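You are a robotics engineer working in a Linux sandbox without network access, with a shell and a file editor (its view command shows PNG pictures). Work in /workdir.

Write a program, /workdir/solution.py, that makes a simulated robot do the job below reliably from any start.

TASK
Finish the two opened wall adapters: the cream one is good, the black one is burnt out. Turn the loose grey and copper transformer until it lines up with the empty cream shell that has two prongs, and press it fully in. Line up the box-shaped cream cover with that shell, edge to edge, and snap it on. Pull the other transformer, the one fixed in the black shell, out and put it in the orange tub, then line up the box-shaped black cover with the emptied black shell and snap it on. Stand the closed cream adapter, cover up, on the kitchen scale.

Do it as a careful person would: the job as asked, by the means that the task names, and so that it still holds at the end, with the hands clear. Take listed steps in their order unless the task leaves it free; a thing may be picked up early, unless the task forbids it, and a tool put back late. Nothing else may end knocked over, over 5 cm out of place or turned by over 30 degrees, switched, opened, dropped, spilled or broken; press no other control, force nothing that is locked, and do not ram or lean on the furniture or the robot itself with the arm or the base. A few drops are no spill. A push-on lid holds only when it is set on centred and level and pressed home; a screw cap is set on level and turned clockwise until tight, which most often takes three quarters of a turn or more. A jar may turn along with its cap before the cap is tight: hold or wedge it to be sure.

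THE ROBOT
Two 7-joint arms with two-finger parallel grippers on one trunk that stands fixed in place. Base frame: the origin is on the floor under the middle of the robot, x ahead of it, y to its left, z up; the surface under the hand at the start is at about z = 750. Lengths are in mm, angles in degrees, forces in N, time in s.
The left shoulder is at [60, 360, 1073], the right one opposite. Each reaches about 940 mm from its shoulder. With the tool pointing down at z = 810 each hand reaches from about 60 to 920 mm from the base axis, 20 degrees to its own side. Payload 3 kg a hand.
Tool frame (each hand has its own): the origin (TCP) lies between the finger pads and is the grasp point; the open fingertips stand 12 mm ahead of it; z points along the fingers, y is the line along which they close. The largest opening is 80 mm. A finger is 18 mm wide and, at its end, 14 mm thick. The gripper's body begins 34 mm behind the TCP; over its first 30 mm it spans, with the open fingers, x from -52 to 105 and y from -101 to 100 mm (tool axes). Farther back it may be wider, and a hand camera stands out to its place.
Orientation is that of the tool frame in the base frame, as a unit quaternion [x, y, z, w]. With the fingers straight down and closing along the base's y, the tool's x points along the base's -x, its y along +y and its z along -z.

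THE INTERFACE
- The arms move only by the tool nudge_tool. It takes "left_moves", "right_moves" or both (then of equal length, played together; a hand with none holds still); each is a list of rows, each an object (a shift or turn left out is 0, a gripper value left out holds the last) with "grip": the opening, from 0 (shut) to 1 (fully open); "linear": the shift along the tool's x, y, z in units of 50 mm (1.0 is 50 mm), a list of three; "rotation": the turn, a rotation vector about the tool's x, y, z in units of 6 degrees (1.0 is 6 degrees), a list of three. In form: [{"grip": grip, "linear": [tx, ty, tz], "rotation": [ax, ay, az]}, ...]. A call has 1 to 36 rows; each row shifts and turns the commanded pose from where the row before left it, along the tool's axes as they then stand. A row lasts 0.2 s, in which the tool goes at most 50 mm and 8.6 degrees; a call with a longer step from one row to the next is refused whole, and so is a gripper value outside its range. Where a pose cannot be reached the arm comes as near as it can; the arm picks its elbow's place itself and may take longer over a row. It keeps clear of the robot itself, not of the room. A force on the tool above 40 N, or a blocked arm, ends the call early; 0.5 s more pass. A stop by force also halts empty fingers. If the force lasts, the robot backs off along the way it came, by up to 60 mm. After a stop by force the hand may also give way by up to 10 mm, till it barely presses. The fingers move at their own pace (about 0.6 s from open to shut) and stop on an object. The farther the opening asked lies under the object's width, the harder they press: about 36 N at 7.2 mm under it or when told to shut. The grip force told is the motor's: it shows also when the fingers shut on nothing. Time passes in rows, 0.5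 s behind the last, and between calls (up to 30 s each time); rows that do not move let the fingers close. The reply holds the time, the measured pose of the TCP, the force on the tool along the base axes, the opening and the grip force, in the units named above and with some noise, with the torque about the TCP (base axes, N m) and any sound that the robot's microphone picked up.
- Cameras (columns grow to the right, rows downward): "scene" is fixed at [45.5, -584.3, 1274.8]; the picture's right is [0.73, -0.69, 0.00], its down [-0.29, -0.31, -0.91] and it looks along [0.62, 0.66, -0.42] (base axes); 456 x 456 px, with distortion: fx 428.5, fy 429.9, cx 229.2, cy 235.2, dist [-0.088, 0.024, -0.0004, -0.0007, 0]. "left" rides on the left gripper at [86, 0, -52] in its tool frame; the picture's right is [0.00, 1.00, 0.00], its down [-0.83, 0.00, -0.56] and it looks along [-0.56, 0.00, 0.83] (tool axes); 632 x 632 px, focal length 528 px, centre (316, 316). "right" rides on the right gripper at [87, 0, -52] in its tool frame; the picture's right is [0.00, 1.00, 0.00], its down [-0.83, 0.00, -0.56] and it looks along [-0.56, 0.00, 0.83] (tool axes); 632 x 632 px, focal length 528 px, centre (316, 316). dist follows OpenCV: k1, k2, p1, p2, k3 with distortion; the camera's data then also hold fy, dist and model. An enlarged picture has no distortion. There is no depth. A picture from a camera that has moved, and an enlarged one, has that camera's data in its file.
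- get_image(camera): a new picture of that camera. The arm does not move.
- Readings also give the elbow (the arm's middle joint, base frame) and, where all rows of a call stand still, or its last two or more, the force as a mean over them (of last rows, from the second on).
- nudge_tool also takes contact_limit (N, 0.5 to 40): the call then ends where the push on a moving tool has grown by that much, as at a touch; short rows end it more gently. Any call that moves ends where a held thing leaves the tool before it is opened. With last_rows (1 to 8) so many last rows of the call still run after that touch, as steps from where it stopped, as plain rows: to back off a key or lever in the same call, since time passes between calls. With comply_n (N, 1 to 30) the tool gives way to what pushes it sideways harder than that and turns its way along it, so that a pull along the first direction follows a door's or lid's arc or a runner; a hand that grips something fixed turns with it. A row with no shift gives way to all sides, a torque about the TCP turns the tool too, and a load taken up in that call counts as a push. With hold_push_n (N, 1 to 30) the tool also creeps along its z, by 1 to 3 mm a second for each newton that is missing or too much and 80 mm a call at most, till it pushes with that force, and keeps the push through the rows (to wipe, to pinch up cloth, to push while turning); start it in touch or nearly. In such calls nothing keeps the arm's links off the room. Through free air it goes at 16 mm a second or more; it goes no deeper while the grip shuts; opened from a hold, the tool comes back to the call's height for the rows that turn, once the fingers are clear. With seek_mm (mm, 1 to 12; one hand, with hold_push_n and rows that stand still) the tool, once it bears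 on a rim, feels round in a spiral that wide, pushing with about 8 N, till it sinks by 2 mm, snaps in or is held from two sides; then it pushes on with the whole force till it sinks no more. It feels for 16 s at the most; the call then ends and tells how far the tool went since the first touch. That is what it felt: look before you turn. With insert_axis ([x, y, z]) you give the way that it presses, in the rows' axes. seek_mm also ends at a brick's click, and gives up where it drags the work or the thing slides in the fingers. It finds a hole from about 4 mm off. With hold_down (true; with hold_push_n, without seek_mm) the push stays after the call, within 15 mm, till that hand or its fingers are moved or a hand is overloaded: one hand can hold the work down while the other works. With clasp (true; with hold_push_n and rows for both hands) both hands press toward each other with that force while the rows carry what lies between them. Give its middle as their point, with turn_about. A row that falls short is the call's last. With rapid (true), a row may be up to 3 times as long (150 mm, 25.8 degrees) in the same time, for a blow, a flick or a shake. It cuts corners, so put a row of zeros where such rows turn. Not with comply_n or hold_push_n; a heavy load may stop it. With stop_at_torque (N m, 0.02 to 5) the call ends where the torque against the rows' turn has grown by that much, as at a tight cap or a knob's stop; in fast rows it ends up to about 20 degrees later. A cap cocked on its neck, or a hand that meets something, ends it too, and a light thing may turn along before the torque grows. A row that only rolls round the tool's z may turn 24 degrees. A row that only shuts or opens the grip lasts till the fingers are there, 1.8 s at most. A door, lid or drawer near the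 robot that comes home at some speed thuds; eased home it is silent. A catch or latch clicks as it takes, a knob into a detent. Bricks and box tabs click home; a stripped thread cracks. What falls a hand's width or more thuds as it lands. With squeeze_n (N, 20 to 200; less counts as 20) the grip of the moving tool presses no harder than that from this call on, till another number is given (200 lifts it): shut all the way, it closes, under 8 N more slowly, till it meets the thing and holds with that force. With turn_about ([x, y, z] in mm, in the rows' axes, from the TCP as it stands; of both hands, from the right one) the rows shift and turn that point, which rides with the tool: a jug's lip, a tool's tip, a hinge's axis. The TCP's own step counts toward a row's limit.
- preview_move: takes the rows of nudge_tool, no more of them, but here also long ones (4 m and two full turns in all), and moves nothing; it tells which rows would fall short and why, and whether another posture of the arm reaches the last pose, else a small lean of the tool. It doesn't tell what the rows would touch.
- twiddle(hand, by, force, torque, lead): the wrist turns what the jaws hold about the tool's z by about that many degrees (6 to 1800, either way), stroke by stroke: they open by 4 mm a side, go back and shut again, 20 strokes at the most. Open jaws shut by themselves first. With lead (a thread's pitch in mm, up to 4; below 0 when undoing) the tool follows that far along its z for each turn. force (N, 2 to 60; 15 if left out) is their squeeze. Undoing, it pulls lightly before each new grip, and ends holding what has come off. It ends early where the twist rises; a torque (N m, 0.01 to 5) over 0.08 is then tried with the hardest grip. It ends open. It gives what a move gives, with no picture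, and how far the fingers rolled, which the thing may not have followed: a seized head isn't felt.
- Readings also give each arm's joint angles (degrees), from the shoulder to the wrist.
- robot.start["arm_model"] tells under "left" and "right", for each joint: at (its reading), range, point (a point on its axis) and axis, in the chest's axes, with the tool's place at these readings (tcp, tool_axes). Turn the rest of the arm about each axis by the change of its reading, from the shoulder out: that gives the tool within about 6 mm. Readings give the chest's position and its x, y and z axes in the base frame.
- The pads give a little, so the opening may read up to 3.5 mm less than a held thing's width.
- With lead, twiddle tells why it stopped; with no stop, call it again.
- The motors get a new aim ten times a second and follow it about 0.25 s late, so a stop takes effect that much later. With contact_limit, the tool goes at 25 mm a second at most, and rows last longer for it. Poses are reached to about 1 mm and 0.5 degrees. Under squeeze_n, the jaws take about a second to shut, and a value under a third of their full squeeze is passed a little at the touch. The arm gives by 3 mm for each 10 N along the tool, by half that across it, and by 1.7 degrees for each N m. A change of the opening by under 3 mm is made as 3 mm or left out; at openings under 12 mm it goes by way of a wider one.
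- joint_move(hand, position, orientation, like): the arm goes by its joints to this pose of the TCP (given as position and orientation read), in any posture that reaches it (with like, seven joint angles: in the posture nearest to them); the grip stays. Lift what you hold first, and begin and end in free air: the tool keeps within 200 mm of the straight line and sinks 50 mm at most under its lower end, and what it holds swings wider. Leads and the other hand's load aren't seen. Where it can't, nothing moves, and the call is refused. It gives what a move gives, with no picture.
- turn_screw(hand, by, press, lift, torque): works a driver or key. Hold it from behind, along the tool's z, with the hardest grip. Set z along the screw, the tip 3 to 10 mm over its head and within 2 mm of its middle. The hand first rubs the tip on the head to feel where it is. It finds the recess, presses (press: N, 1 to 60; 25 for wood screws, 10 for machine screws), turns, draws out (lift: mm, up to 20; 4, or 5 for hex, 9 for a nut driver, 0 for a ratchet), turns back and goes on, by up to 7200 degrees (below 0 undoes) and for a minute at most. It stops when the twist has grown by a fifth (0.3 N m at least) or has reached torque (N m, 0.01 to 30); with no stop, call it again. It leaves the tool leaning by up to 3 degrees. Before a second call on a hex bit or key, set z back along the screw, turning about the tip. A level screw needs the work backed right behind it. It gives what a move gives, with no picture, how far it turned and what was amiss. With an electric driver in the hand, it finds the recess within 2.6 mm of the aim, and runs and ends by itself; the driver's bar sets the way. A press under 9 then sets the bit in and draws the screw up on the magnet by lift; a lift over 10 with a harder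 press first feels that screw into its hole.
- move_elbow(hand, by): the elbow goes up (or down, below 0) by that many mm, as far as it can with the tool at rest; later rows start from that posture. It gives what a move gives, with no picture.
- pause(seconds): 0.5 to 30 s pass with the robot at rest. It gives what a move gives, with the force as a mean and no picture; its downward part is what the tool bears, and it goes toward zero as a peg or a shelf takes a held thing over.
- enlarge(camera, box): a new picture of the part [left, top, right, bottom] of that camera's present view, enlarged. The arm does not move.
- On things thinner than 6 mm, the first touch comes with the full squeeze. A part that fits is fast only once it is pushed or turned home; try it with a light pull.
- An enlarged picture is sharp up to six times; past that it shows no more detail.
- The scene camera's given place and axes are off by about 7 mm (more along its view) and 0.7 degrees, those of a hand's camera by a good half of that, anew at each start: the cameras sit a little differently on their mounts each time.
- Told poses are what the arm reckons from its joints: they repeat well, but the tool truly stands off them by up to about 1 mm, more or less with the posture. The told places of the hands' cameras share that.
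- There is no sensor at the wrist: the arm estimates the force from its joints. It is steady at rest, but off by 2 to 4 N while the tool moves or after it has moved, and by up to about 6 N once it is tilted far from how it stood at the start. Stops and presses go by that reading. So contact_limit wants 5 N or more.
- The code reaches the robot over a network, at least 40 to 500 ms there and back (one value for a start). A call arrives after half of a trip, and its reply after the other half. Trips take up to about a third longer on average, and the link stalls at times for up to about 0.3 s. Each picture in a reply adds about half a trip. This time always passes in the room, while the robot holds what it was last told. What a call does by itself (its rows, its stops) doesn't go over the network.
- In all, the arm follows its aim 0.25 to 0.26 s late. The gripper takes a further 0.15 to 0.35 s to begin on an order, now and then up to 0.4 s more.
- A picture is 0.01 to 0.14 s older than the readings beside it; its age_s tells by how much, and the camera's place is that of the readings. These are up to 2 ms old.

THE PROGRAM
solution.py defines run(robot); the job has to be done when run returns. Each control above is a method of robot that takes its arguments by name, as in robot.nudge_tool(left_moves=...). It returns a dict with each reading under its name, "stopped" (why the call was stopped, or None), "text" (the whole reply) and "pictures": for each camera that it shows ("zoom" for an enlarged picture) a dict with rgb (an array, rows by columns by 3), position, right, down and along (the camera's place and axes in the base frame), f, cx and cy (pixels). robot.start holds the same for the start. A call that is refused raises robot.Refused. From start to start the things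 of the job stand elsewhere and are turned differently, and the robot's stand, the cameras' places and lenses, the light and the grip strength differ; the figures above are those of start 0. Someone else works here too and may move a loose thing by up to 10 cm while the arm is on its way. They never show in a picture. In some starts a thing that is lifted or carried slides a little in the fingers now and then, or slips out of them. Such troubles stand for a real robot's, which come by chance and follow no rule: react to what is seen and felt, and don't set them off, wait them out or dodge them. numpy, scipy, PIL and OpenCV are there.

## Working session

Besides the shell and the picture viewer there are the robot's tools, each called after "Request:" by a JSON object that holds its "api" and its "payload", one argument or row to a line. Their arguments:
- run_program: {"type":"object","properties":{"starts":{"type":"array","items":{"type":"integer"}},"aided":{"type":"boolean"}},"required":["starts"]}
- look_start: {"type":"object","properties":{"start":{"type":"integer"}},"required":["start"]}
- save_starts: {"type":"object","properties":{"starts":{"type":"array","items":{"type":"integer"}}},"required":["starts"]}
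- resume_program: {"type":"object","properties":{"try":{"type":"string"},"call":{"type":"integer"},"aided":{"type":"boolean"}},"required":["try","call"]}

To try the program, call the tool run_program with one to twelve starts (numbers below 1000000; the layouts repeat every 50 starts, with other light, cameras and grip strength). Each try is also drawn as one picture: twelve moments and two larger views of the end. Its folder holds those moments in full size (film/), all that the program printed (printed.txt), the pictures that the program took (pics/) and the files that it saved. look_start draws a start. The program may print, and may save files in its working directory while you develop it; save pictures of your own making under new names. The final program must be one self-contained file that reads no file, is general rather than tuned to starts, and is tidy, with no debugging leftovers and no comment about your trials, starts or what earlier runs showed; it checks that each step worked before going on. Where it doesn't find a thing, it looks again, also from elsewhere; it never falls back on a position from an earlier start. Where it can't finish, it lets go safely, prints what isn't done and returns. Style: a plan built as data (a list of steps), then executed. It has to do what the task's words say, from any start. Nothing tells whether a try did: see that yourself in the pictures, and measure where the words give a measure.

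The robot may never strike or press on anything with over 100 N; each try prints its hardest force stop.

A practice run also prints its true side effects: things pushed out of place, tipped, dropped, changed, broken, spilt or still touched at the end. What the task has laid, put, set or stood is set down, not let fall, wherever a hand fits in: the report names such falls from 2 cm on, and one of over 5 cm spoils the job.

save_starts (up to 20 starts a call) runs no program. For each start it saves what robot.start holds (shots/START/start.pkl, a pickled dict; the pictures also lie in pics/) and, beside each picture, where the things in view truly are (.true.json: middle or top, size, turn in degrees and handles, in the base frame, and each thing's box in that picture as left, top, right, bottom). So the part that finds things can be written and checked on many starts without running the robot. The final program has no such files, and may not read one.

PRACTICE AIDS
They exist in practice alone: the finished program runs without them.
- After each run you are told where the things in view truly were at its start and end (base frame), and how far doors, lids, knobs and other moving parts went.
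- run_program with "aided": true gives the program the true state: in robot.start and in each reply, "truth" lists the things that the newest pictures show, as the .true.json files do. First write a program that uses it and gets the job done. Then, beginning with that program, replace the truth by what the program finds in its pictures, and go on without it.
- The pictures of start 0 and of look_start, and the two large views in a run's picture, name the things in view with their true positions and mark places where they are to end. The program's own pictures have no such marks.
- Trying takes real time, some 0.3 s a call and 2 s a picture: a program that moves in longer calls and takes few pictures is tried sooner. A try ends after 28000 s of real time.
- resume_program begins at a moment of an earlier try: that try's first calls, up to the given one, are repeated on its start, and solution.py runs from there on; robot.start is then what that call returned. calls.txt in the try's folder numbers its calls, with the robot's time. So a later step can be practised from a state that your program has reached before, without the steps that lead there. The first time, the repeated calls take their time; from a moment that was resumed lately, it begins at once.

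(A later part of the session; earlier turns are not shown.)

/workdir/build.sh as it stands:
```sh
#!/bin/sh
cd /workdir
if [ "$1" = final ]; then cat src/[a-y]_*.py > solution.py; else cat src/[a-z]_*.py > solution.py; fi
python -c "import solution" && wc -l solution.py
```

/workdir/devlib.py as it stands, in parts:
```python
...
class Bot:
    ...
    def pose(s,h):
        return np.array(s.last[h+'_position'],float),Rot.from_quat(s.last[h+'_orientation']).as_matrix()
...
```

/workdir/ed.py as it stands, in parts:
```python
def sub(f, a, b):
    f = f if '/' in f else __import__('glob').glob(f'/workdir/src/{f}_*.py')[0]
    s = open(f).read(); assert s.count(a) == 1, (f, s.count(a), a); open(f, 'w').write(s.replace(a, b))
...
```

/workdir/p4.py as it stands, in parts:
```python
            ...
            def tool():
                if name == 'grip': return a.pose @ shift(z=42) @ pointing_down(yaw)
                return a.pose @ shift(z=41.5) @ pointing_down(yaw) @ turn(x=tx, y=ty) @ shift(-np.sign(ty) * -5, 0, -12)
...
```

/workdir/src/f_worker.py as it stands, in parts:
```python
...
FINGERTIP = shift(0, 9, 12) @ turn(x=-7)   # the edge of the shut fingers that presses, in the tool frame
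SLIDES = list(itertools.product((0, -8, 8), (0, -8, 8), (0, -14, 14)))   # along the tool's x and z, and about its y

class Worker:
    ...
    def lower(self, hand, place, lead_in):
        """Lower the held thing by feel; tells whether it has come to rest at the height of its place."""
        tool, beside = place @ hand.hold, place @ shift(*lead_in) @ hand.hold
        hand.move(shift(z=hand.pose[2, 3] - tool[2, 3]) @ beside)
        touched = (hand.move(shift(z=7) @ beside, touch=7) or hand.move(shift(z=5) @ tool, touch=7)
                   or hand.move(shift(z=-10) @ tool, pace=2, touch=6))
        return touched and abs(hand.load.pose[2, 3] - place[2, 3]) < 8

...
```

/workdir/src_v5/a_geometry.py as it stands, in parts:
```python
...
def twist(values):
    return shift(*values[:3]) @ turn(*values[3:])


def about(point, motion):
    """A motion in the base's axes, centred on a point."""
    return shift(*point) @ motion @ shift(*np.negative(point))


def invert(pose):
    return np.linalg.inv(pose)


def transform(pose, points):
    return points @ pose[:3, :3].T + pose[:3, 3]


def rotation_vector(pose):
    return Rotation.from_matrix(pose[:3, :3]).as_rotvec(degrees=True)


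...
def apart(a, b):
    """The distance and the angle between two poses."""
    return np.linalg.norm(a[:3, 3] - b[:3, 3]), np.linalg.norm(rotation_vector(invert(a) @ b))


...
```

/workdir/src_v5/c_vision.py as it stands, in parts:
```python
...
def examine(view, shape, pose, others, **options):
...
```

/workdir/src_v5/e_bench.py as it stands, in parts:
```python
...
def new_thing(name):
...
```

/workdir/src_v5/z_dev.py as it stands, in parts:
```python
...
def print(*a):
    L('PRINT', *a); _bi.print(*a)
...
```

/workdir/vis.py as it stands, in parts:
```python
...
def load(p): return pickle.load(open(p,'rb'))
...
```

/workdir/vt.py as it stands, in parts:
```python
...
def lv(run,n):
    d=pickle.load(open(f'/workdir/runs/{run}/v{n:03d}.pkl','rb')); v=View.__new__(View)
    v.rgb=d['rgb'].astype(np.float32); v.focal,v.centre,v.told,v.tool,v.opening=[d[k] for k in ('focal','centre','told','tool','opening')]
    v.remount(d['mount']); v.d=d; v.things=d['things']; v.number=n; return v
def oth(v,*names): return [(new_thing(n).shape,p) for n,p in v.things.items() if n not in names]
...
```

```bash
cd /workdir; sed -n '/STEP snap the cream cover/,/STEP pull/p' runs/040_start105/log.txt | grep -v "  look" | cut -c1-175 | sed 's/the commanded pose.*//' | head -75
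```

```text
[83] STEP snap the cream cover on t 148.5 cpu 48
[84]     r 7  (620.2 -271.2 835.2 y-0.2 l0.1) F [0.1, 0.4, 0.2] w 79.5 j7 -0.1 
[85]     r 1  (620.3 -270.9 835.1 y-0.2 l0.1) F [0.2, 0.6, 0.2] w 71.6 j7 0.0 
[86]   REC v028 cream cover True (619.7 -269.1 750.0 y-90.1 l0.0) moved 0.9 0.3  0.93/1.0 0.75/1.0 0.1s
[87]     r 1  (619.3 -268.3 805.4 y-0.2 l0.2) F [1.7, -0.6, 0.4] w 71.6 j7 -1.0 
[88]     r 1 8 (620.5 -269.4 769.1 y0.2 l0.4) F [-0.5, 0.2, 2.1] w 71.6 j7 -2.9 
[89]     r 1  (620.2 -269.0 769.2 y0.2 l0.4) F [-0.1, -0.2, 1.7] w 59.7 j7 -2.8 
[90]     r 1  (620.2 -269.0 769.2 y0.2 l0.4) F [-0.2, -0.2, 1.6] w 59.7 j7 -2.8 
[91]     r 3  (619.8 -269.4 829.0 y0.2 l0.2) F [1.7, 0.9, -0.2] w 57.1 j7 -0.5 
[92]     r 21  (505.2 -151.7 850.2 y145.8 l0.3) F [1.8, -0.6, -0.1] w 57.1 j7 -116.6 
[93]   LOAD v029 cream cover change [-0.  0.  0.] [ 0. -0. -0.]  0.56/0.7 0.57/0.7 0.54/0.6 0.27/0.7 0.38/0.5 0.46/0.5 0.43/0.3 0.60/0.7 0.51/0.7 0.69/0.9 0.54/0.7 0.45/0.6
[93]   REC v029 open cream adapter True (523.7 -165.0 750.0 y56.3 l0.0) moved 0.6 0.3  0.61/0.8 0.53/0.8 0.21/0.8 0.33/0.7 0.34/0.7 0.40/0.8 0.63/0.8 0.22/0.8 0.30/0.8 0.29/0.
[94]     r 2  (523.2 -165.2 829.9 y146.3 l0.3) F [-0.2, 1.1, 0.9] w 57.1 j7 -117.5 
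[95]   LOAD v030 cream cover change [0. 0. 0.] [-0.  0.  0.]  0.55/0.7 0.56/0.7 0.49/0.6 0.33/0.7 0.37/0.5 0.45/0.5 0.53/0.3 0.56/0.7 0.47/0.7 0.63/0.9 0.47/0.6 0.44/0.6
[96]     r 1  (521.5 -164.9 829.4 y146.3 l0.4) F [0.5, 0.5, -0.1] w 57.1 j7 -117.6 
[97]     r 2 7 (522.2 -165.9 811.6 y146.2 l0.3) F [1.5, -0.5, 2.0] w 57.1 j7 -116.8 ["stopped in row 2 (right hand): the force on the tool changed by as much as was asked; the
[98]     r 2  (521.5 -166.3 845.8 y146.2 l0.0) F [1.5, 0.9, -1.6] w 57.1 j7 -118.5 
[99]     r 2  (505.2 -152.4 850.9 y146.2 l0.0) F [1.8, -1.3, -1.0] w 57.1 j7 -116.4 
[100]   LOAD v031 cream cover change [ 0. -0.  0.] [0. 0. 0.]  0.57/0.7 0.56/0.7 0.58/0.6 0.25/0.6 0.39/0.4 0.33/0.5 0.41/0.3 0.57/0.7 0.55/0.7 0.69/0.9 0.52/0.6 0.41/0.6
[100]   REC v031 open cream adapter True (522.4 -165.9 750.0 y56.0 l0.0) moved 1.5 0.3  0.62/0.8 0.52/0.8 0.27/0.8 0.32/0.7 0.39/0.7 0.38/0.8 0.63/0.8 0.22/0.8 0.27/0.9 0.25/0
[101]     r 2  (522.4 -165.3 829.7 y146.2 l0.1) F [0.7, -0.1, 0.4] w 57.1 j7 -117.5 
[102]   LOAD v032 cream cover change [-0.  0.  0.] [-0. -0. -0.]  0.58/0.7 0.55/0.7 0.51/0.6 0.29/0.7 0.37/0.5 0.46/0.5 0.57/0.3 0.55/0.7 0.49/0.7 0.65/0.9 0.48/0.6 0.44/0.6
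[103]     r 1  (520.2 -166.0 829.8 y146.2 l0.0) F [2.1, 0.2, -0.5] w 57.1 j7 -117.5 
[104]     r 2 7 (520.1 -165.9 810.7 y145.7 l0.3) F [2.3, 0.2, -0.5] w 57.1 j7 -116.1 ['heard: snap', "stopped in row 2 (right hand): the force on the tool changed by as much a
[105]     r 2  (518.9 -166.6 846.1 y145.8 l0.1) F [1.3, 1.7, -3.9] w 57.1 j7 -117.8 
[106]     r 2  (504.5 -153.1 851.2 y146.2 l0.0) F [2.3, -0.4, -4.5] w 57.1 j7 -116.3 
[107]   LOAD v033 cream cover change [0. 0. 0.] [0. 0. 0.]  0.58/0.7 0.55/0.7 0.54/0.6 0.22/0.7 0.47/0.5 0.50/0.4 0.44/0.3 0.58/0.7 0.51/0.7 0.68/0.9 0.54/0.6 0.41/0.6
[107]   REC v033 open cream adapter False (522.4 -165.9 750.0 y56.0 l0.0) moved 0.0 0.0  0.10/0.8 0.11/0.8 0.13/0.8 0.02/0.7 -0.03/0.6 0.01/0.8 0.10/0.8 0.10/0.8 0.01/0.8 0.03
[108]     r 10  (505.2 -151.7 1041.7 y142.7 l30.0) F [1.1, -0.3, -4.8] w 57.1 j7 -87.2 
[109]   REC v034 open cream adapter False (522.4 -165.9 750.0 y56.0 l0.0) moved 0.0 0.0  -0.01/0.4 -0.01/0.5 -0.01/0.4 0.01/0.3 0.01/0.2 -0.01/0.4 -0.01/0.4 0.00/0.3 -0.01/0.6
[110]     r 15  (537.1 -148.4 1040.5 y53.0 l30.3) F [1.9, -1.1, -2.4] w 57.1 j7 -19.4 
[111]   REC v035 open cream adapter False (522.4 -165.9 750.0 y56.0 l0.0) moved 0.0 0.0  -0.00/0.3 0.04/0.3 0.01/0.5 -0.02/0.4 0.01/0.3 -0.00/0.5 -0.00/0.3 0.04/0.2 0.01/0.3 0
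[111] PRINT Trouble (snap the cream cover on): the open cream adapter is not to be seen.
[111] STEP snap the cream cover on t 193.3 cpu 62
[112]     r 12  (521.6 -157.9 810.5 y59.5 l0.3) F [2.6, 1.3, 3.3] w 56.8 j7 -27.9 
[113]   LOAD v036 cream cover change [ 0.  0. -0.] [-0.  0.  0.]  0.63/0.7 0.62/0.7 0.58/0.6 0.40/0.7 0.55/0.5 0.57/0.4 0.42/0.3 0.61/0.7 0.59/0.7 0.71/0.9 0.61/0.7 0.56/0.6
[114]     r 1  (520.6 -159.0 810.3 y59.9 l0.1) F [3.8, 3.5, 4.4] w 56.8 j7 -28.0 
[115]     r 2 7 (519.6 -159.7 810.4 y59.9 l0.3) F [2.2, 1.7, -2.2] w 56.8 j7 -28.1 ["stopped in row 1 (right hand): the force on the tool changed by as much as was asked; the 
[116]     r 2  (519.3 -160.1 844.7 y60.4 l0.3) F [2.9, 1.1, -5.2] w 56.8 j7 -30.0 
[117]     r 2  (521.4 -158.9 810.3 y59.7 l0.1) F [-0.4, -1.7, 6.0] w 56.8 j7 -28.1 
[118]   LOAD v037 cream cover change [ 0. -0.  0.] [ 0. -0. -0.]  0.61/0.7 0.61/0.7 0.51/0.6 0.42/0.6 0.57/0.5 0.46/0.5 0.42/0.3 0.61/0.7 0.58/0.7 0.71/0.9 0.58/0.6 0.53/0.6
[119]     r 1  (521.2 -159.0 810.4 y59.7 l0.3) F [3.8, 0.7, 3.5] w 56.8 j7 -28.1 
[120]     r 2 7 (520.3 -159.9 810.3 y59.9 l0.1) F [1.5, -0.1, -2.8] w 56.8 j7 -28.1 ["stopped in row 1 (right hand): the force on the tool changed by as much as was asked; the
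[121]     r 2  (518.9 -159.4 845.4 y60.0 l0.3) F [1.8, -0.4, -5.0] w 56.8 j7 -30.0 
[122]     r 2  (522.2 -159.9 810.4 y59.8 l0.3) F [0.4, -1.6, 5.1] w 56.8 j7 -28.1 
[123]   LOAD v038 cream cover change [ 0. -0.  0.] [ 0. -0. -0.]  0.62/0.7 0.62/0.7 0.58/0.6 0.37/0.7 0.48/0.5 0.46/0.5 0.50/0.3 0.62/0.7 0.60/0.7 0.72/0.9 0.63/0.7 0.53/0.6
[124]     r 1  (521.3 -159.8 810.3 y60.3 l0.3) F [3.6, -0.2, 2.6] w 56.8 j7 -28.3 
[125]     r 2 7 (520.0 -159.8 810.5 y60.3 l0.3) F [1.7, -0.1, -3.2] w 56.8 j7 -28.2 ["stopped in row 1 (right hand): the force on the tool changed by as much as was asked; the
[126]     r 2  (519.1 -159.4 845.6 y60.3 l0.2) F [1.3, -0.4, -4.5] w 56.8 j7 -30.2 
[127]     r 23 6 (519.5 -160.0 810.6 y60.3 l0.1) F [0.5, 0.4, -2.9] w 56.8 j7 -28.0 ["stopped in row 11 (right hand): the force on the tool changed by as much as was asked; th
[128]     r 1  (518.6 -159.2 810.7 y60.3 l0.1) F [0.3, -0.4, -0.4] w 71.9 j7 -27.9 
[129]     r 4  (518.6 -158.8 875.3 y60.3 l0.1) F [0.7, -0.3, -0.6] w 71.9 j7 -32.0 
[129] PRINT Trouble (snap the cream cover on): the cream cover does not come to rest at the right height.
[129] STEP snap the cream cover on t 217.3 cpu 65
[130]     r 1  (518.5 -158.8 875.8 y60.3 l0.1) F [0.8, 0.0, -0.2] w 80.0 j7 -32.0 
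[131]     r 5  (537.2 -148.9 1040.6 y52.8 l29.7) F [2.5, 0.2, -0.1] w 80.0 j7 -18.6 
[132]   REC v039 cream adapter True (519.1 -158.8 750.0 y-29.5 l0.0) moved 7.8 85.5  0.36/0.9 0.30/0.9 0.32/0.9 0.39/0.9 0.21/0.9 0.38/0.9 0.38/0.9 0.28/0.9 0.27/0.9 0.29/0.9 
[132] STEP pull the transformer out of the black shell t 219.8 cpu 67
```

```bash
cd /workdir; cat vt.py | head -70; python - <<'E'
import pickle,cv2,numpy as np
ims=[pickle.load(open(f'/workdir/runs/040_start105/v{n:03d}.pkl','rb'))['rgb'] for n in (29,33)]
cv2.imwrite('/workdir/my/m.png',np.hstack(ims)[...,::-1])
E
```

```text
# offline helpers
import pickle,glob,time,sys
exec(''.join(open(f).read() for f in sorted(glob.glob('/workdir/src/[a-g]_*.py'))))
def loadview(f,mount=None):
    d=pickle.load(open(f,'rb')); p,R=d['pose']; T=np.eye(4); T[:3,:3]=R; T[:3,3]=p
    d.setdefault('last',{'left_position':p*0,'right_gripper_width':80})
    h='left' if np.allclose(d['last']['left_position'],p,atol=.5) else 'right'
    v=View(d['pic'],T,d['last'][h+'_gripper_width'],np.eye(4) if mount is None else mount); v.truth=d['truth']; v.h=h
    return v
def truths(truth):
    o=[]
    for x in truth or []:
        c=np.array(x.get('centre',x.get('top',[0,0,0])),float); n=x['name']
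        if n=='adapter transformer': o.append(('T',shift(*c)@turn(z=x['yaw'])@shift(3,-8,-19)))
        if n=='wall adapter': o.append(('S',shift(*c)@turn(z=x['yaw'])@shift(8,-6.5,-11)))
        if n=='adapter cover': o.append(('C',shift(*c)@turn(z=x['yaw'])@shift(0,0,-15)))
        if n=='copper tub': o.append(('tub',shift(*c)@turn(z=x['yaw'])@shift(0,0,-32)))
        if n=='kitchen scale': o.append(('scale',shift(*c)@turn(z=x['yaw'])@shift(0,0,-9)))
    return o
def overlay(v,items,crop=True,size=600,gain=1.,text=''):
    k=4; im=cv2.resize(np.clip(v.rgb[:,:,::-1]*gain,0,255).astype(np.uint8),None,fx=k,fy=k,interpolation=cv2.INTER_CUBIC); U=[]
    im[cv2.resize(v.open_view,None,fx=k,fy=k)<.5,0]+=40
    for shape,pose,others in items:
        try: o=Outline(v,shape,pose,others,1.)
        except Trouble: continue
        off,tr=o.peaks(); U.append(o.pixels)
        for p,a,f,t in zip(o.pixels,o.across,off,tr):
            q=(p+.5)*k; d=a[::-1]*[1,-1]*8
            cv2.line(im,tuple((q-d).astype(int)),tuple((q+d).astype(int)),(0,255,0) if t>0 and abs(f)<max(1,.5*o.scale) else (0,0,255),2)
    if crop and U:
        U=np.vstack(U)*k; c=(U.min(0)+U.max(0))/2; r=(U.max(0)-U.min(0)).max()*.62
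        im=cv2.getRectSubPix(im,(int(2*r),int(2*r)),(float(c[0]),float(c[1])))
    im=cv2.resize(im,(size,size),interpolation=cv2.INTER_AREA); cv2.putText(im,text,(4,16),0,.5,(0,255,255),1)
    return im
def sheet(ims,c=4,f='my/m.png'):
    ims=list(ims)
    while len(ims)%c: ims.append(ims[0]*0)
    cv2.imwrite(f,np.vstack([np.hstack(ims[i:i+c]) for i in range(0,len(ims),c)]))
def render(v,shape,pose,others=(),size=300,gain=1.):
    U=v.project(transform(pose,shape.corners)); c=(U.min(0)+U.max(0))/2; r=(U.max(0)-U.min(0)).max()*.58
    px=np.stack(np.meshgrid(*[np.linspace(a-r,a+r,size) for a in c]),-1)
    col=cast(v.origin,v.rays(px.reshape(-1,2)),[(shape,pose),*others])[1].reshape(size,size,3)
    return [np.clip(i[:,:,::-1]*gain,0,255).astype(np.uint8).copy() for i in (v.sample(px),col)]
def lv(run,n):
    d=pickle.load(open(f'/workdir/runs/{run}/v{n:03d}.pkl','rb')); v=View.__new__(View)
    v.rgb=d['rgb'].astype(np.float32); v.focal,v.centre,v.told,v.tool,v.opening=[d[k] for k in ('focal','centre','told','tool','opening')]
    v.remount(d['mount']); v.d=d; v.things=d['things']; v.number=n; return v
def oth(v,*names): return [(new_thing(n).shape,p) for n,p in v.things.items() if n not in names]
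def show(run,items,c=4,size=480,gain=1.4):
    ims=[]
    for n,name in items:
        v=lv(run,n)
        if name is None: ims.append(overlay(v,[],False,size,gain,str(n))); continue
        name=v.d['load'] if name=='L' else name
        ims.append(overlay(v,[(new_thing(name).shape,v.things[name],oth(v,name))],False,size,gain,f'{n} {name}'))
    sheet(ims,c)

def tt(run,ns,r=80):
    for n in ns:
        v=lv(run,n); c=v.tool[:2,3]
        print(n,v.tool[:3,3].round(1),[(x['name'][-7:],x.get('centre',x.get('top')),x['yaw'],x.get('tilt')) for x in v.d['truth'] if 'adapter' in x['name'] and np.hypot(*np.subtract(x.get('centre',x.get('top'))[:2],c))<r])
def offline(run, n):
    folder = f'/workdir/runs/{run}'
    d = pickle.load(open(f'{folder}/v{n:03d}.pkl', 'rb'))
    class R: start = pickle.load(open('/workdir/shots/0/start.pkl', 'rb'))
    w = Worker(R())
    for k, p in d['things'].items(): w.bench.add(k, p)
    w.bench.clutter = pickle.load(open(f'{folder}/clutter.pkl', 'rb'))
    first = pickle.load(open(f'{folder}/v023.pkl', 'rb'))['things']
    w.bench.work_area = cv2.convexHull(np.array([p[:2, 3] for k, p in first.items() if k not in ('tub', 'scale')], np.float32))
```

View /workdir/my/m.png

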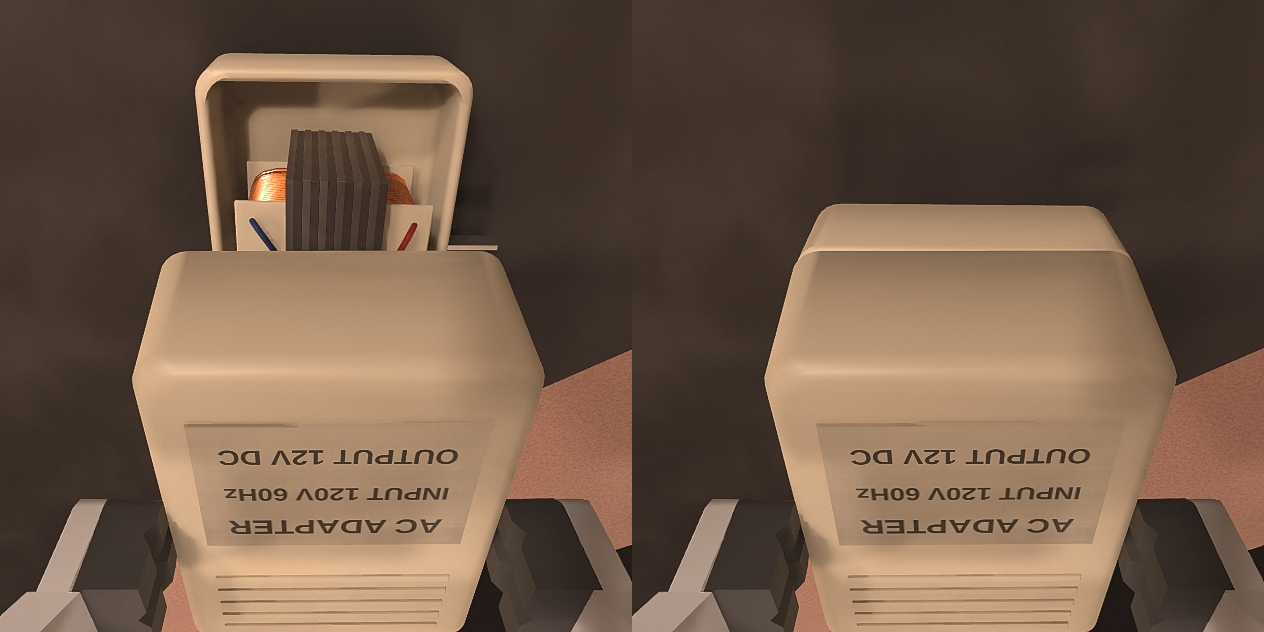

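```bash
cd /workdir; python - <<'E'
from ed import *
sub('f','''SLIDES = list(itertools.product((0, -8, 8), (0, -8, 8), (0, -14, 14)))   # along the tool's x and z, and about its y''',
'''SLIDES = list(itertools.product((0, -8, 8), (0, -8, 8, 16), (0, -14, 14)))   # along the tool's x and z; about its y''')
sub('f','''        """Lower the held thing by feel; tells whether it has come to rest at the height of its place."""''',
'''        """Lower the held thing by feel; tells whether it has snapped in or rests at the height of its place."""''')
sub('f','''        return touched and abs(hand.load.pose[2, 3] - place[2, 3]) < 8''',
'''        return touched and ("snap" in self.arms.sounds or abs(hand.load.pose[2, 3] - place[2, 3]) < 8)''')
open('/workdir/src/f_worker.py','a').write('\n\n')
E
cat > t40.py <<'E'
from vt import *
for n in (29,30,31):
    v=lv('040_start105',n); name='cream cover'; th=new_thing(name); th.pose=v.things[name]; others=oth(v,name)
    middle=transform(th.pose,th.shape.middle); fr=np.kron(np.eye(2),v.tool[:3,:3].T); sl=fr[[0,2,4]]
    ms=[examine(v,th.shape,about(middle,twist(s@sl))@th.pose,others,coarse=sl,fine=fr,ranges=(5,5,8)) for s in SLIDES]
    def worth(m):
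        d,a=apart(m.pose,th.pose); return m.score-d/200-a/100
    for m in sorted(ms,key=lambda m:-m.score)[:3]:
        e=invert(th.pose)@m.pose; print(n,'%.2f worth %.2f'%(m.score,worth(m)),e[:3,3].round(1),rotation_vector(e).round(1))
E
python t40.py
```

```text
29 0.84 worth 0.73 [ -0.3  -0.4 -19.4] [-0.8 -0.4  0.7]
29 0.84 worth 0.73 [ -0.3  -0.4 -19.4] [-0.8 -0.4  0.7]
29 0.82 worth 0.71 [ -0.3  -0.4 -19.3] [-0.8 -0.3  0.7]
30 0.90 worth 0.79 [ -0.4  -0.5 -19.7] [-0.7 -0.4  0.6]
30 0.90 worth 0.79 [ -0.4  -0.5 -19.7] [-0.7 -0.4  0.6]
30 0.89 worth 0.78 [ -0.4  -0.5 -19.7] [-0.7 -0.4  0.6]
31 0.84 worth 0.73 [ -0.2  -0.3 -19.6] [-0.7 -0.5  0.7]
31 0.84 worth 0.73 [ -0.2  -0.3 -19.6] [-0.7 -0.4  0.7]
31 0.84 worth 0.73 [ -0.2  -0.3 -19.6] [-0.7 -0.5  0.7]
```

```bash
cd /workdir; ./build.sh
```

```text
1885 solution.py
```

Request:
{"api": "run_program", "payload": {
  "starts": [122,123,124,125,127,128,129,130,132,134,137,138]
}}

```text
start 122: the program ran to its end; ended at 495 s after 270 calls; force stops 1, the hardest at 40 N; side effects: none; picture: runs/041_start122/film.png
truly, at the start (base frame, mm): adapter transformer middle [556.0, -232.0, 769.0], turned 71.0 degrees; cream adapter shell top [421.0, -163.0, 753.0], turned 139.0 degrees; wall adapter middle [423.0, -173.0, 761.0], turned 139.0 degrees; adapter transformer middle [558.0, 73.0, 772.0], turned -90.0 degrees; copper tub middle [780.0, 310.0, 782.0], turned -88.0 degrees; wall adapter middle [557.0, 78.0, 761.0], turned -90.0 degrees; kitchen scale pan top [788.0, 100.0, 768.0], turned -90.0 degrees; adapter cover middle [550.0, 220.0, 765.0], turned -90.0 degrees; adapter cover middle [570.0, -320.0, 765.0], turned -90.0 degrees; kitchen scale tare button middle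 [684.0, 45.0, 769.0], slid to -0.0 (shut 0.0, open 2.0); kitchen scale middle [770.0, 100.0, 759.0], turned -90.0 degrees; bundled power cord middle [718.0, -102.0, 763.0], turned -90.0 degrees; gold cable connector middle [823.0, -322.0, 756.0], turned -167.0 degrees; small copper coil middle [820.0, 340.0, 760.0], turned -90.0 degrees
truly, at the end (base frame, mm): cream adapter shell top [788.0, 99.0, 771.0], turned 180.0 degrees; wall adapter middle [796.0, 93.0, 779.0], turned 180.0 degrees; adapter transformer middle [755.0, 316.0, 773.0], turned 2.0 degrees; copper tub middle [780.0, 310.0, 782.0], turned -88.0 degrees; wall adapter middle [557.0, 78.0, 761.0], turned -91.0 degrees; kitchen scale pan top [788.0, 100.0, 768.0], turned -90.0 degrees
truly, parts that move: kitchen scale tare button slides from 0 (shut) to 2 (open) mm: -0 at the start, -0 to -0 on the way, -0 at the end
All steps are done.
calls 270 pics 56 robot s 494.4 real s 704

start 123: the program ran to its end; ended at 483 s after 299 calls; force stops 0; side effects: none; picture: runs/041_start123/film.png
truly, at the start (base frame, mm): adapter transformer middle [628.0, -238.0, 769.0], turned -47.0 degrees; cream adapter shell top [485.0, -307.0, 753.0], turned 143.0 degrees; wall adapter middle [487.0, -317.0, 761.0], turned 143.0 degrees; adapter transformer middle [608.0, 73.0, 772.0], turned -90.0 degrees; copper tub middle [830.0, 310.0, 782.0], turned -88.0 degrees; wall adapter middle [607.0, 78.0, 761.0], turned -90.0 degrees; kitchen scale pan top [838.0, 100.0, 768.0], turned -90.0 degrees; adapter cover middle [620.0, -320.0, 765.0], turned -90.0 degrees; adapter cover middle [600.0, 220.0, 765.0], turned -90.0 degrees; bundled power cord middle [768.0, -103.0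, 763.0], turned -90.0 degrees; gold cable connector middle [873.0, -322.0, 756.0], turned -167.0 degrees; kitchen scale tare button middle [734.0, 45.0, 769.0], slid to -0.0 (shut 0.0, open 2.0); antenna cable end middle [910.0, -305.0, 761.0]; kitchen scale middle [820.0, 100.0, 759.0], turned -90.0 degrees; power lead middle [864.0, -51.0, 767.0]; cord strain relief middle [919.0, -47.0, 818.0], turned -81.0 degrees
truly, at the end (base frame, mm): cream adapter shell top [838.0, 100.0, 771.0], turned -121.0 degrees; wall adapter middle [847.0, 103.0, 779.0], turned -121.0 degrees; adapter transformer middle [805.0, 315.0, 773.0], turned 2.0 degrees; copper tub middle [830.0, 310.0, 782.0], turned -88.0 degrees; wall adapter middle [606.0, 77.0, 761.0], turned -90.0 degrees
truly, parts that move: kitchen scale tare button slides from 0 (shut) to 2 (open) mm: -0 at the start, -0 to -0 on the way, -0 at the end
Trouble (snap the cream cover on): the cream cover slipped out of the fingers.
All steps are done.
calls 299 pics 63 robot s 482.8 real s 719

start 124: the program ran to its end; ended at 407 s after 265 calls; force stops 0; side effects: none; picture: runs/041_start124/film.png
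truly, at the start (base frame, mm): adapter transformer middle [681.0, -50.0, 769.0], turned 86.0 degrees; cream adapter shell top [513.0, -129.0, 753.0], turned 82.0 degrees; wall adapter middle [505.0, -136.0, 761.0], turned 82.0 degrees; adapter transformer middle [608.0, 73.0, 772.0], turned -90.0 degrees; copper tub middle [830.0, 310.0, 782.0], turned -88.0 degrees; wall adapter middle [607.0, 78.0, 761.0], turned -90.0 degrees; kitchen scale pan top [838.0, 100.0, 768.0], turned -90.0 degrees; adapter cover middle [600.0, 220.0, 765.0], turned -90.0 degrees; adapter cover middle [620.0, -320.0, 765.0], turned -90.0 degrees; bundled power cord middle [768.0, -103.0, 763.0], turned -90.0 degrees; small copper coil middle [870.0, 340.0, 760.0], turned -90.0 degrees; boards tub middle [834.0, 500.0, 782.0], turned -92.0 degrees; kitchen scale middle [820.0, 100.0, 759.0], turned -90.0 degrees
truly, at the end (base frame, mm): cream adapter shell top [837.0, 99.0, 771.0], turned 90.0 degrees; wall adapter middle [831.0, 91.0, 779.0], turned 90.0 degrees; adapter transformer middle [804.0, 315.0, 773.0], turned 3.0 degrees; copper tub middle [830.0, 310.0, 782.0], turned -88.0 degrees; wall adapter middle [607.0, 79.0, 761.0], turned -90.0 degrees; kitchen scale pan top [838.0, 100.0, 768.0], turned -90.0 degrees
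truly, parts that move: kitchen scale tare button slides from 0 (shut) to 2 (open) mm: -0 at the start, -0 to -0 on the way, -0 at the end
All steps are done.
calls 265 pics 56 robot s 406.9 real s 646

start 125: the program ran to its end; ended at 488 s after 285 calls; force stops 1, the hardest at 40 N; side effects: none; picture: runs/041_start125/film.png
truly, at the start (base frame, mm): adapter transformer middle [726.0, -228.0, 769.0], turned 38.0 degrees; cream adapter shell top [469.0, -187.0, 753.0], turned 120.0 degrees; wall adapter middle [467.0, -197.0, 761.0], turned 120.0 degrees; adapter transformer middle [608.0, 123.0, 772.0], turned -90.0 degrees; copper tub middle [830.0, 360.0, 782.0], turned -88.0 degrees; wall adapter middle [607.0, 128.0, 761.0], turned -90.0 degrees; kitchen scale pan top [838.0, 150.0, 768.0], turned -90.0 degrees; adapter cover middle [600.0, 270.0, 765.0], turned -90.0 degrees; adapter cover middle [620.0, -270.0, 765.0], turned -90.0 degrees; kitchen scale tare button middle [734.0, 95.0, 769.0], slid to -0.0 (shut 0.0, open 2.0); bundled power cord middle [768.0, -52.0, 763.0], turned -90.0 degrees; kitchen scale middle [820.0, 150.0, 759.0], turned -90.0 degrees
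truly, at the end (base frame, mm): cream adapter shell top [839.0, 150.0, 771.0], turned -121.0 degrees; wall adapter middle [848.0, 153.0, 779.0], turned -121.0 degrees; adapter transformer middle [805.0, 366.0, 773.0], turned 3.0 degrees; copper tub middle [830.0, 360.0, 782.0], turned -88.0 degrees; wall adapter middle [607.0, 128.0, 761.0], turned -90.0 degrees; kitchen scale pan top [838.0, 150.0, 768.0], turned -90.0 degrees
truly, parts that move: kitchen scale tare button slides from 0 (shut) to 2 (open) mm: -0 at the start, -0 to -0 on the way, -0 at the end
Trouble (put that transformer in the orange tub): the burnt transformer slipped out of the fingers.
All steps are done.
calls 285 pics 61 robot s 488.0 real s 709

start 127: the program ran to its end; ended at 422 s after 282 calls; force stops 0; side effects: none; picture: runs/041_start127/film.png
truly, at the start (base frame, mm): adapter transformer middle [507.0, -228.0, 769.0], turned 145.0 degrees; cream adapter shell top [516.0, -59.0, 753.0], turned 168.0 degrees; wall adapter middle [523.0, -67.0, 761.0], turned 168.0 degrees; adapter transformer middle [608.0, 123.0, 772.0], turned -90.0 degrees; copper tub middle [830.0, 360.0, 782.0], turned -88.0 degrees; wall adapter middle [607.0, 128.0, 761.0], turned -90.0 degrees; kitchen scale pan top [838.0, 150.0, 768.0], turned -90.0 degrees; adapter cover middle [600.0, 270.0, 765.0], turned -90.0 degrees; adapter cover middle [620.0, -270.0, 765.0], turned -90.0 degrees; kitchen scale tare button middle [734.0, 95.0, 769.0], slid to -0.0 (shut 0.0, open 2.0); kitchen scale middle [820.0, 150.0, 759.0], turned -90.0 degrees; bundled power cord middle [768.0, -53.0, 763.0], turned -90.0 degrees
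truly, at the end (base frame, mm): cream adapter shell top [839.0, 150.0, 771.0], turned -120.0 degrees; wall adapter middle [848.0, 153.0, 779.0], turned -120.0 degrees; adapter transformer middle [805.0, 366.0, 773.0], turned 2.0 degrees; copper tub middle [830.0, 360.0, 782.0], turned -88.0 degrees; wall adapter middle [608.0, 129.0, 761.0], turned -90.0 degrees; kitchen scale pan top [838.0, 150.0, 768.0], turned -90.0 degrees
truly, parts that move: kitchen scale tare button slides from 0 (shut) to 2 (open) mm: -0 at the start, -0 to -0 on the way, -0 at the end
Trouble (press the loose transformer into the cream shell): the loose transformer slipped out of the fingers.
All steps are done.
calls 282 pics 60 robot s 422.0 real s 666

start 128: the program ran to its end; ended at 448 s after 295 calls; force stops 0; side effects: none; picture: runs/041_start128/film.png
truly, at the start (base frame, mm): adapter transformer middle [675.0, -54.0, 769.0], turned 14.0 degrees; cream adapter shell top [595.0, -377.0, 753.0], turned -169.0 degrees; wall adapter middle [604.0, -382.0, 761.0], turned -169.0 degrees; adapter transformer middle [608.0, 123.0, 772.0], turned -90.0 degrees; copper tub middle [830.0, 360.0, 782.0], turned -88.0 degrees; wall adapter middle [607.0, 128.0, 761.0], turned -90.0 degrees; kitchen scale pan top [838.0, 150.0, 768.0], turned -90.0 degrees; adapter cover middle [600.0, 270.0, 765.0], turned -90.0 degrees; adapter cover middle [620.0, -270.0, 765.0], turned -90.0 degrees; kitchen scale tare button middle [734.0, 95.0, 769.0], slid to -0.0 (shut 0.0, open 2.0); bundled power cord middle [768.0, -53.0, 763.0], turned -90.0 degrees
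truly, at the end (base frame, mm): cream adapter shell top [839.0, 151.0, 771.0], turned -120.0 degrees; wall adapter middle [849.0, 154.0, 779.0], turned -120.0 degrees; adapter transformer middle [805.0, 366.0, 773.0], turned 2.0 degrees; copper tub middle [830.0, 360.0, 782.0], turned -88.0 degrees; wall adapter middle [607.0, 128.0, 761.0], turned -90.0 degrees; kitchen scale pan top [838.0, 150.0, 768.0], turned -90.0 degrees
truly, parts that move: kitchen scale tare button slides from 0 (shut) to 2 (open) mm: -0 at the start, -0 to -0 on the way, -0 at the end
All steps are done.
calls 295 pics 59 robot s 447.5 real s 662

start 129: the program ran to its end; ended at 409 s after 264 calls; force stops 2, the hardest at 40 N; side effects: none; picture: runs/041_start129/film.png
truly, at the start (base frame, mm): adapter transformer middle [583.0, -23.0, 769.0], turned 115.0 degrees; cream adapter shell top [437.0, -100.0, 753.0], turned -144.0 degrees; wall adapter middle [447.0, -101.0, 761.0], turned -144.0 degrees; adapter transformer middle [558.0, 123.0, 772.0], turned -90.0 degrees; copper tub middle [780.0, 360.0, 782.0], turned -88.0 degrees; wall adapter middle [557.0, 128.0, 761.0], turned -90.0 degrees; kitchen scale pan top [788.0, 150.0, 768.0], turned -90.0 degrees; adapter cover middle [570.0, -270.0, 765.0], turned -90.0 degrees; adapter cover middle [550.0, 270.0, 765.0], turned -90.0 degrees; kitchen scale tare button middle [684.0, 95.0, 769.0], slid to -0.0 (shut 0.0, open 2.0); bundled power cord middle [718.0, -52.0, 763.0], turned -90.0 degrees; kitchen scale middle [770.0, 150.0, 759.0], turned -90.0 degrees; gold cable connector middle [823.0, -272.0, 756.0], turned -167.0 degrees; small copper coil middle [820.0, 390.0, 760.0], turned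 -90.0 degrees
truly, at the end (base frame, mm): cream adapter shell top [787.0, 149.0, 771.0], turned -105.0 degrees; wall adapter middle [795.0, 155.0, 779.0], turned -105.0 degrees; adapter transformer middle [755.0, 366.0, 773.0], turned 2.0 degrees; copper tub middle [780.0, 360.0, 782.0], turned -88.0 degrees; wall adapter middle [557.0, 129.0, 761.0], turned -90.0 degrees
truly, parts that move: kitchen scale tare button slides from 0 (shut) to 2 (open) mm: -0 at the start, -0 to -0 on the way, -0 at the end
All steps are done.
calls 264 pics 57 robot s 408.7 real s 634

start 130: the program ran to its end; ended at 460 s after 262 calls; force stops 0; side effects: none; picture: runs/041_start130/film.png
truly, at the start (base frame, mm): adapter transformer middle [453.0, -54.0, 769.0], turned -115.0 degrees; cream adapter shell top [577.0, -184.0, 753.0], turned -174.0 degrees; wall adapter middle [586.0, -190.0, 761.0], turned -174.0 degrees; adapter transformer middle [608.0, 73.0, 772.0], turned -90.0 degrees; copper tub middle [830.0, 310.0, 782.0], turned -88.0 degrees; wall adapter middle [607.0, 78.0, 761.0], turned -90.0 degrees; kitchen scale pan top [838.0, 100.0, 768.0], turned -90.0 degrees; adapter cover middle [620.0, -320.0, 765.0], turned -90.0 degrees; adapter cover middle [600.0, 220.0, 765.0], turned -90.0 degrees; bundled power cord middle [768.0, -103.0, 763.0], turned -90.0 degrees; small copper coil middle [870.0, 340.0, 760.0], turned -90.0 degrees; boards tub middle [834.0, 500.0, 782.0], turned -92.0 degrees; kitchen scale tare button middle [734.0, 45.0, 769.0], slid to -0.0 (shut 0.0, open 2.0); gold cable connector middle [873.0, -322.0, 756.0], turned -167.0 degrees; kitchen scale middle [820.0, 100.0, 759.0], turned -90.0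 degrees; small circuit board middle [870.0, 500.0, 761.0], turned -78.0 degrees
truly, at the end (base frame, mm): cream adapter shell top [838.0, 100.0, 771.0], turned -120.0 degrees; wall adapter middle [848.0, 103.0, 779.0], turned -120.0 degrees; adapter transformer middle [805.0, 315.0, 773.0], turned 2.0 degrees; copper tub middle [830.0, 310.0, 782.0], turned -88.0 degrees; wall adapter middle [607.0, 77.0, 761.0], turned -89.0 degrees; kitchen scale pan top [838.0, 100.0, 768.0], turned -90.0 degrees
truly, parts that move: kitchen scale tare button slides from 0 (shut) to 2 (open) mm: -0 at the start, -0 to -0 on the way, -0 at the end
All steps are done.
calls 262 pics 57 robot s 460.1 real s 674

start 132: the program ran to its end; ended at 439 s after 267 calls; force stops 1, the hardest at 40 N; side effects: none; picture: runs/041_start132/film.png
truly, at the start (base frame, mm): adapter transformer middle [628.0, -147.0, 769.0], turned -3.0 degrees; cream adapter shell top [695.0, -397.0, 753.0], turned 6.0 degrees; wall adapter middle [686.0, -391.0, 761.0], turned 6.0 degrees; adapter transformer middle [558.0, 23.0, 772.0], turned -90.0 degrees; copper tub middle [740.0, 241.0, 782.0], turned -97.0 degrees; wall adapter middle [557.0, 28.0, 761.0], turned -90.0 degrees; kitchen scale pan top [788.0, 50.0, 768.0], turned -90.0 degrees; adapter cover middle [550.0, 170.0, 765.0], turned -90.0 degrees; adapter cover middle [570.0, -370.0, 765.0], turned -90.0 degrees; kitchen scale tare button middle [684.0, -5.0, 769.0], slid to -0.0 (shut 0.0, open 2.0); kitchen scale middle [770.0, 50.0, 759.0], turned -90.0 degrees; small copper coil middle [784.0, 265.0, 760.0], turned -99.0 degrees; cord strain relief middle [869.0, -97.0, 818.0], turned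 -81.0 degrees; power lead middle [814.0, -101.0, 767.0]; bundled power cord middle [718.0, -152.0, 763.0], turned -90.0 degrees; gold cable connector middle [823.0, -372.0, 756.0], turned -167.0 degrees
truly, at the end (base frame, mm): cream adapter shell top [788.0, 48.0, 771.0], turned -45.0 degrees; wall adapter middle [787.0, 59.0, 779.0], turned -45.0 degrees; adapter transformer middle [716.0, 251.0, 773.0], turned -7.0 degrees; copper tub middle [740.0, 241.0, 782.0], turned -97.0 degrees; wall adapter middle [557.0, 28.0, 761.0], turned -90.0 degrees; kitchen scale pan top [788.0, 50.0, 768.0], turned -90.0 degrees
truly, parts that move: kitchen scale tare button slides from 0 (shut) to 2 (open) mm: -0 at the start, -0 to -0 on the way, -0 at the end
All steps are done.
calls 267 pics 57 robot s 438.5 real s 648

start 134: the program ran to its end; ended at 396 s after 259 calls; force stops 1, the hardest at 40 N; side effects: none; picture: runs/041_start134/film.png
truly, at the start (base frame, mm): adapter transformer middle [589.0, -215.0, 769.0], turned 44.0 degrees; cream adapter shell top [411.0, -90.0, 753.0], turned -33.0 degrees; wall adapter middle [408.0, -80.0, 761.0], turned -33.0 degrees; adapter transformer middle [458.0, 123.0, 772.0], turned -90.0 degrees; copper tub middle [680.0, 360.0, 782.0], turned -88.0 degrees; wall adapter middle [457.0, 128.0, 761.0], turned -90.0 degrees; kitchen scale pan top [688.0, 150.0, 768.0], turned -90.0 degrees; adapter cover middle [470.0, -270.0, 765.0], turned -90.0 degrees; adapter cover middle [450.0, 270.0, 765.0], turned -90.0 degrees; bundled power cord middle [618.0, -52.0, 763.0], turned -90.0 degrees; kitchen scale tare button middle [584.0, 95.0, 769.0], slid to -0.0 (shut 0.0, open 2.0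); gold cable connector middle [723.0, -272.0, 756.0], turned -167.0 degrees; kitchen scale middle [670.0, 150.0, 759.0], turned -90.0 degrees; antenna cable end middle [760.0, -255.0, 761.0]; antenna lead middle [807.0, -246.0, 774.0]; coiled antenna cable middle [807.0, -220.0, 762.0], turned -90.0 degrees
truly, at the end (base frame, mm): wall adapter middle [682.0, 156.0, 779.0], turned 0.0 degrees; adapter transformer middle [656.0, 366.0, 773.0], turned 2.0 degrees; copper tub middle [680.0, 360.0, 782.0], turned -88.0 degrees; wall adapter middle [457.0, 128.0, 761.0], turned -90.0 degrees; kitchen scale pan top [688.0, 150.0, 768.0], turned -90.0 degrees; boards tub middle [684.0, 550.0, 782.0], turned -92.0 degrees; small circuit board middle [720.0, 550.0, 761.0], turned -78.0 degrees; adapter cover middle [450.0, 120.0, 787.0], turned -90.0 degrees
truly, parts that move: kitchen scale tare button slides from 0 (shut) to 2 (open) mm: -0 at the start, -0 to -0 on the way, -0 at the end
All steps are done.
calls 259 pics 56 robot s 396.0 real s 627

start 137: the program ran to its end; ended at 398 s after 265 calls; force stops 1, the hardest at 40 N; side effects: none; picture: runs/041_start137/film.png
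truly, at the start (base frame, mm): adapter transformer middle [561.0, -75.0, 769.0], turned -157.0 degrees; cream adapter shell top [457.0, -218.0, 753.0], turned -89.0 degrees; wall adapter middle [463.0, -210.0, 761.0], turned -89.0 degrees; adapter transformer middle [608.0, 73.0, 772.0], turned -90.0 degrees; copper tub middle [830.0, 310.0, 782.0], turned -88.0 degrees; wall adapter middle [607.0, 78.0, 761.0], turned -90.0 degrees; kitchen scale pan top [838.0, 100.0, 768.0], turned -90.0 degrees; adapter cover middle [620.0, -320.0, 765.0], turned -90.0 degrees; adapter cover middle [600.0, 220.0, 765.0], turned -90.0 degrees; bundled power cord middle [768.0, -103.0, 763.0], turned -90.0 degrees; kitchen scale tare button middle [734.0, 45.0, 769.0], slid to -0.0 (shut 0.0, open 2.0)
truly, at the end (base frame, mm): cream adapter shell top [840.0, 99.0, 771.0], turned -89.0 degrees; wall adapter middle [846.0, 108.0, 779.0], turned -89.0 degrees; adapter transformer middle [806.0, 315.0, 773.0], turned 2.0 degrees; copper tub middle [830.0, 310.0, 782.0], turned -88.0 degrees; wall adapter middle [607.0, 78.0, 761.0], turned -90.0 degrees; kitchen scale pan top [838.0, 100.0, 768.0], turned -90.0 degrees
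truly, parts that move: kitchen scale tare button slides from 0 (shut) to 2 (open) mm: -0 at the start, -0 to -0 on the way, -0 at the end
All steps are done.
calls 265 pics 56 robot s 398.4 real s 624

start 138: the program ran to its end; ended at 529 s after 278 calls; force stops 0; side effects: none; picture: runs/041_start138/film.png
truly, at the start (base frame, mm): adapter transformer middle [427.0, -37.0, 769.0], turned 96.0 degrees; cream adapter shell top [547.0, -54.0, 753.0], turned 8.0 degrees; wall adapter middle [538.0, -49.0, 761.0], turned 8.0 degrees; adapter transformer middle [558.0, 73.0, 772.0], turned -90.0 degrees; copper tub middle [780.0, 310.0, 782.0], turned -88.0 degrees; wall adapter middle [557.0, 78.0, 761.0], turned -90.0 degrees; kitchen scale pan top [788.0, 100.0, 768.0], turned -90.0 degrees; adapter cover middle [570.0, -320.0, 765.0], turned -90.0 degrees; adapter cover middle [550.0, 220.0, 765.0], turned -90.0 degrees; bundled power cord middle [718.0, -102.0, 763.0], turned -90.0 degrees; kitchen scale tare button middle [684.0, 45.0, 769.0], slid to -0.0 (shut 0.0, open 2.0); small copper coil middle [820.0, 340.0, 760.0], turned -90.0 degrees; power lead middle [814.0, -51.0, 767.0]; boards tub middle [784.0, 500.0, 782.0], turned -92.0 degrees; cord strain relief middle [869.0, -47.0, 818.0], turned -81.0 degrees; kitchen scale middle [770.0, 100.0, 759.0], turned -90.0 degrees
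truly, at the end (base frame, mm): cream adapter shell top [787.0, 99.0, 771.0], turned 30.0 degrees; wall adapter middle [777.0, 100.0, 779.0], turned 30.0 degrees; adapter transformer middle [755.0, 315.0, 773.0], turned 2.0 degrees; copper tub middle [780.0, 310.0, 782.0], turned -88.0 degrees; wall adapter middle [556.0, 77.0, 761.0], turned -90.0 degrees; kitchen scale pan top [788.0, 100.0, 768.0], turned -90.0 degrees
truly, parts that move: kitchen scale tare button slides from 0 (shut) to 2 (open) mm: -0 at the start, -0 to -0 on the way, -0 at the end
Trouble (snap the cream cover on): the cream cover slipped out of the fingers.
All steps are done.
calls 278 pics 61 robot s 529.2 real s 751
```

```bash
cd /workdir; cp -r src src_v6; ./build.sh final; awk 'length>120' solution.py | wc -l; grep -n -i "truth\|pickle\|open(\|debug\|trial\|start [0-9]" solution.py; grep -n "#" solution.py | cut -c1-140; tail -62 solution.py; md5sum solution.py
```

```text
1799 solution.py
0
25:# ---------------------------------------------------------------------------------------- poses
92:# --------------------------------------------------------------------------------------- shapes
255:TRANSFORMER_SEAT = shift(z=3)   # in a shell's frame
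309:# --------------------------------------------------------------------------------------- vision
311:# A freedom of a pose is a shift and a turn in the base's axes.
699:# ----------------------------------------------------------------------------------------- arms
714:        self.load = None      # the thing held
716:        self.hold = None      # the tool's pose in that thing's frame
717:        self.shunned = []     # poses that it has failed to get to
718:        self.cramped = False  # its posture has kept it from a move
759:        if np.degrees(forearm + outward) > 104:   # the wrist bends back no farther
847:# ---------------------------------------------------------------------------------------- bench
851:    hold: np.ndarray   # the tool's pose in the thing's frame
852:    width: float       # between the shut fingers
853:    opening: float     # on the way in and out
854:    risk: float = 0.0  # a cost, for a grasp that takes in little of the thing
883:    enough: float              # the least score at which a match is believed
886:    home: np.ndarray = None    # its pose when it was first gripped
887:    astray: bool = False       # it has to be looked for before a hand goes near
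888:    propped: bool = False      # it does not lie flat, so its height and lean are uncertain
889:    parts: tuple = ()          # the part, base and seat that it was snapped together from
1058:# ------------------------------------------------------------------------------------- handling
1060:HOVER = 65.0   # the hand looks at a thing from this far behind its grasp
1061:SURVEY = [(430, 400, 30), (430, 140, 30), (600, 130, 15), (590, 390, 15)]   # camera x, y and tilt
1063:FINGERTIP = shift(0, 9, 12) @ turn(x=-7)   # the edge of the shut fingers that presses, in the tool frame
1064:SLIDES = list(itertools.product((0, -8, 8), (0, -8, 8, 16), (0, -14, 14)))   # along the tool's x and z; about its y
1077:    # Moving about
1111:    # Finding things
1233:    # Choosing grasps and places
1285:    # Picking up and setting down
1448:    # Working with shut fingers
1516:# ------------------------------------------------------------------------------------------ job
1565:# Distance, wrist roll, tilt and sideways shift of the views that check a camera.
1607:HOLDING = Grasp(shift(0, -14, 17) @ pointing_down(90, -28), 62, 80)   # both in the open adapter's frame
1757:MISHAPS = (Trouble, ValueError, cv2.error)   # the last two arise where a picture gives a fit nothing to go by
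    Step("check the left camera", check_camera, dict(hand="left", thing="black cover")),
    Step("check the right camera", check_camera, dict(hand="right", thing="cream cover")),
    Step("map the bench", map_bench),
    Step("press the loose transformer into the cream shell", snap_on,
         dict(part="loose transformer", base="cream shell", whole="open cream adapter",
              seat=TRANSFORMER_SEAT, lead_in=(1.8, -2.5))),
    Step("snap the cream cover on", snap_on,
         dict(part="cream cover", base="open cream adapter", whole="cream adapter",
              seat=COVER_SEAT, lead_in=(-1.5, 1.0))),
    Step("pull the transformer out of the black shell", pull_out,
         dict(whole="open black adapter", part="burnt transformer", base="black shell")),
    Step("put that transformer in the orange tub", put_in_tub, dict(thing="burnt transformer", tub="tub")),
    Step("snap the black cover on", snap_on,
         dict(part="black cover", base="black shell", whole="black adapter", seat=COVER_SEAT, lead_in=(0, 0))),
    Step("stand the black adapter as it stood", put_back, dict(thing="black adapter")),
    Step("stand the cream adapter on the scale", weigh, dict(thing="cream adapter", scale="scale")),
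    Step("take the hands away", clear_hands),
]
ATTEMPTS = 8
MISHAPS = (Trouble, ValueError, cv2.error)   # the last two arise where a picture gives a fit nothing to go by


def perform(worker, step):
    """Try one step; gives the steps that have to be done in its stead, none if it has worked."""
    try:
        worker.free_hands()
        step.action(worker, **step.arguments)
        remaining = []
    except MISHAPS as trouble:
        print(f"Trouble ({step.words}): {trouble}.")
        remaining = [step]
    broken = worker.note_breakup()
    if broken:
        remaining = [earlier for earlier in PLAN if earlier.arguments.get("whole") == broken] + [step]
    if remaining != [step]:
        worker.arms.sounds = ""
    return remaining


def let_go(worker):
    """Lower anything still held until it rests, release it, and take the hands away."""
    for hand in worker.arms.hands:
        try:
            if hand.load:
                worker.let_down(hand)
            if hand.cramped:
                hand.unwind()
            worker.rest(hand)
        except MISHAPS as trouble:
            print(f"Trouble (let go): {trouble}.")


def run(robot):
    worker, pending, tries = Worker(robot), list(PLAN), Counter()
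    while pending and tries[pending[0].words] < ATTEMPTS:
        tries[pending[0].words] += 1
        pending[:1] = perform(worker, pending[0])
    if pending:
        let_go(worker)
        print("Not done: " + "; ".join(step.words for step in pending) + ".")
    else:
        print("All steps are done.")
dfa31a6db036582598683ad6a9d66c53  solution.py
```

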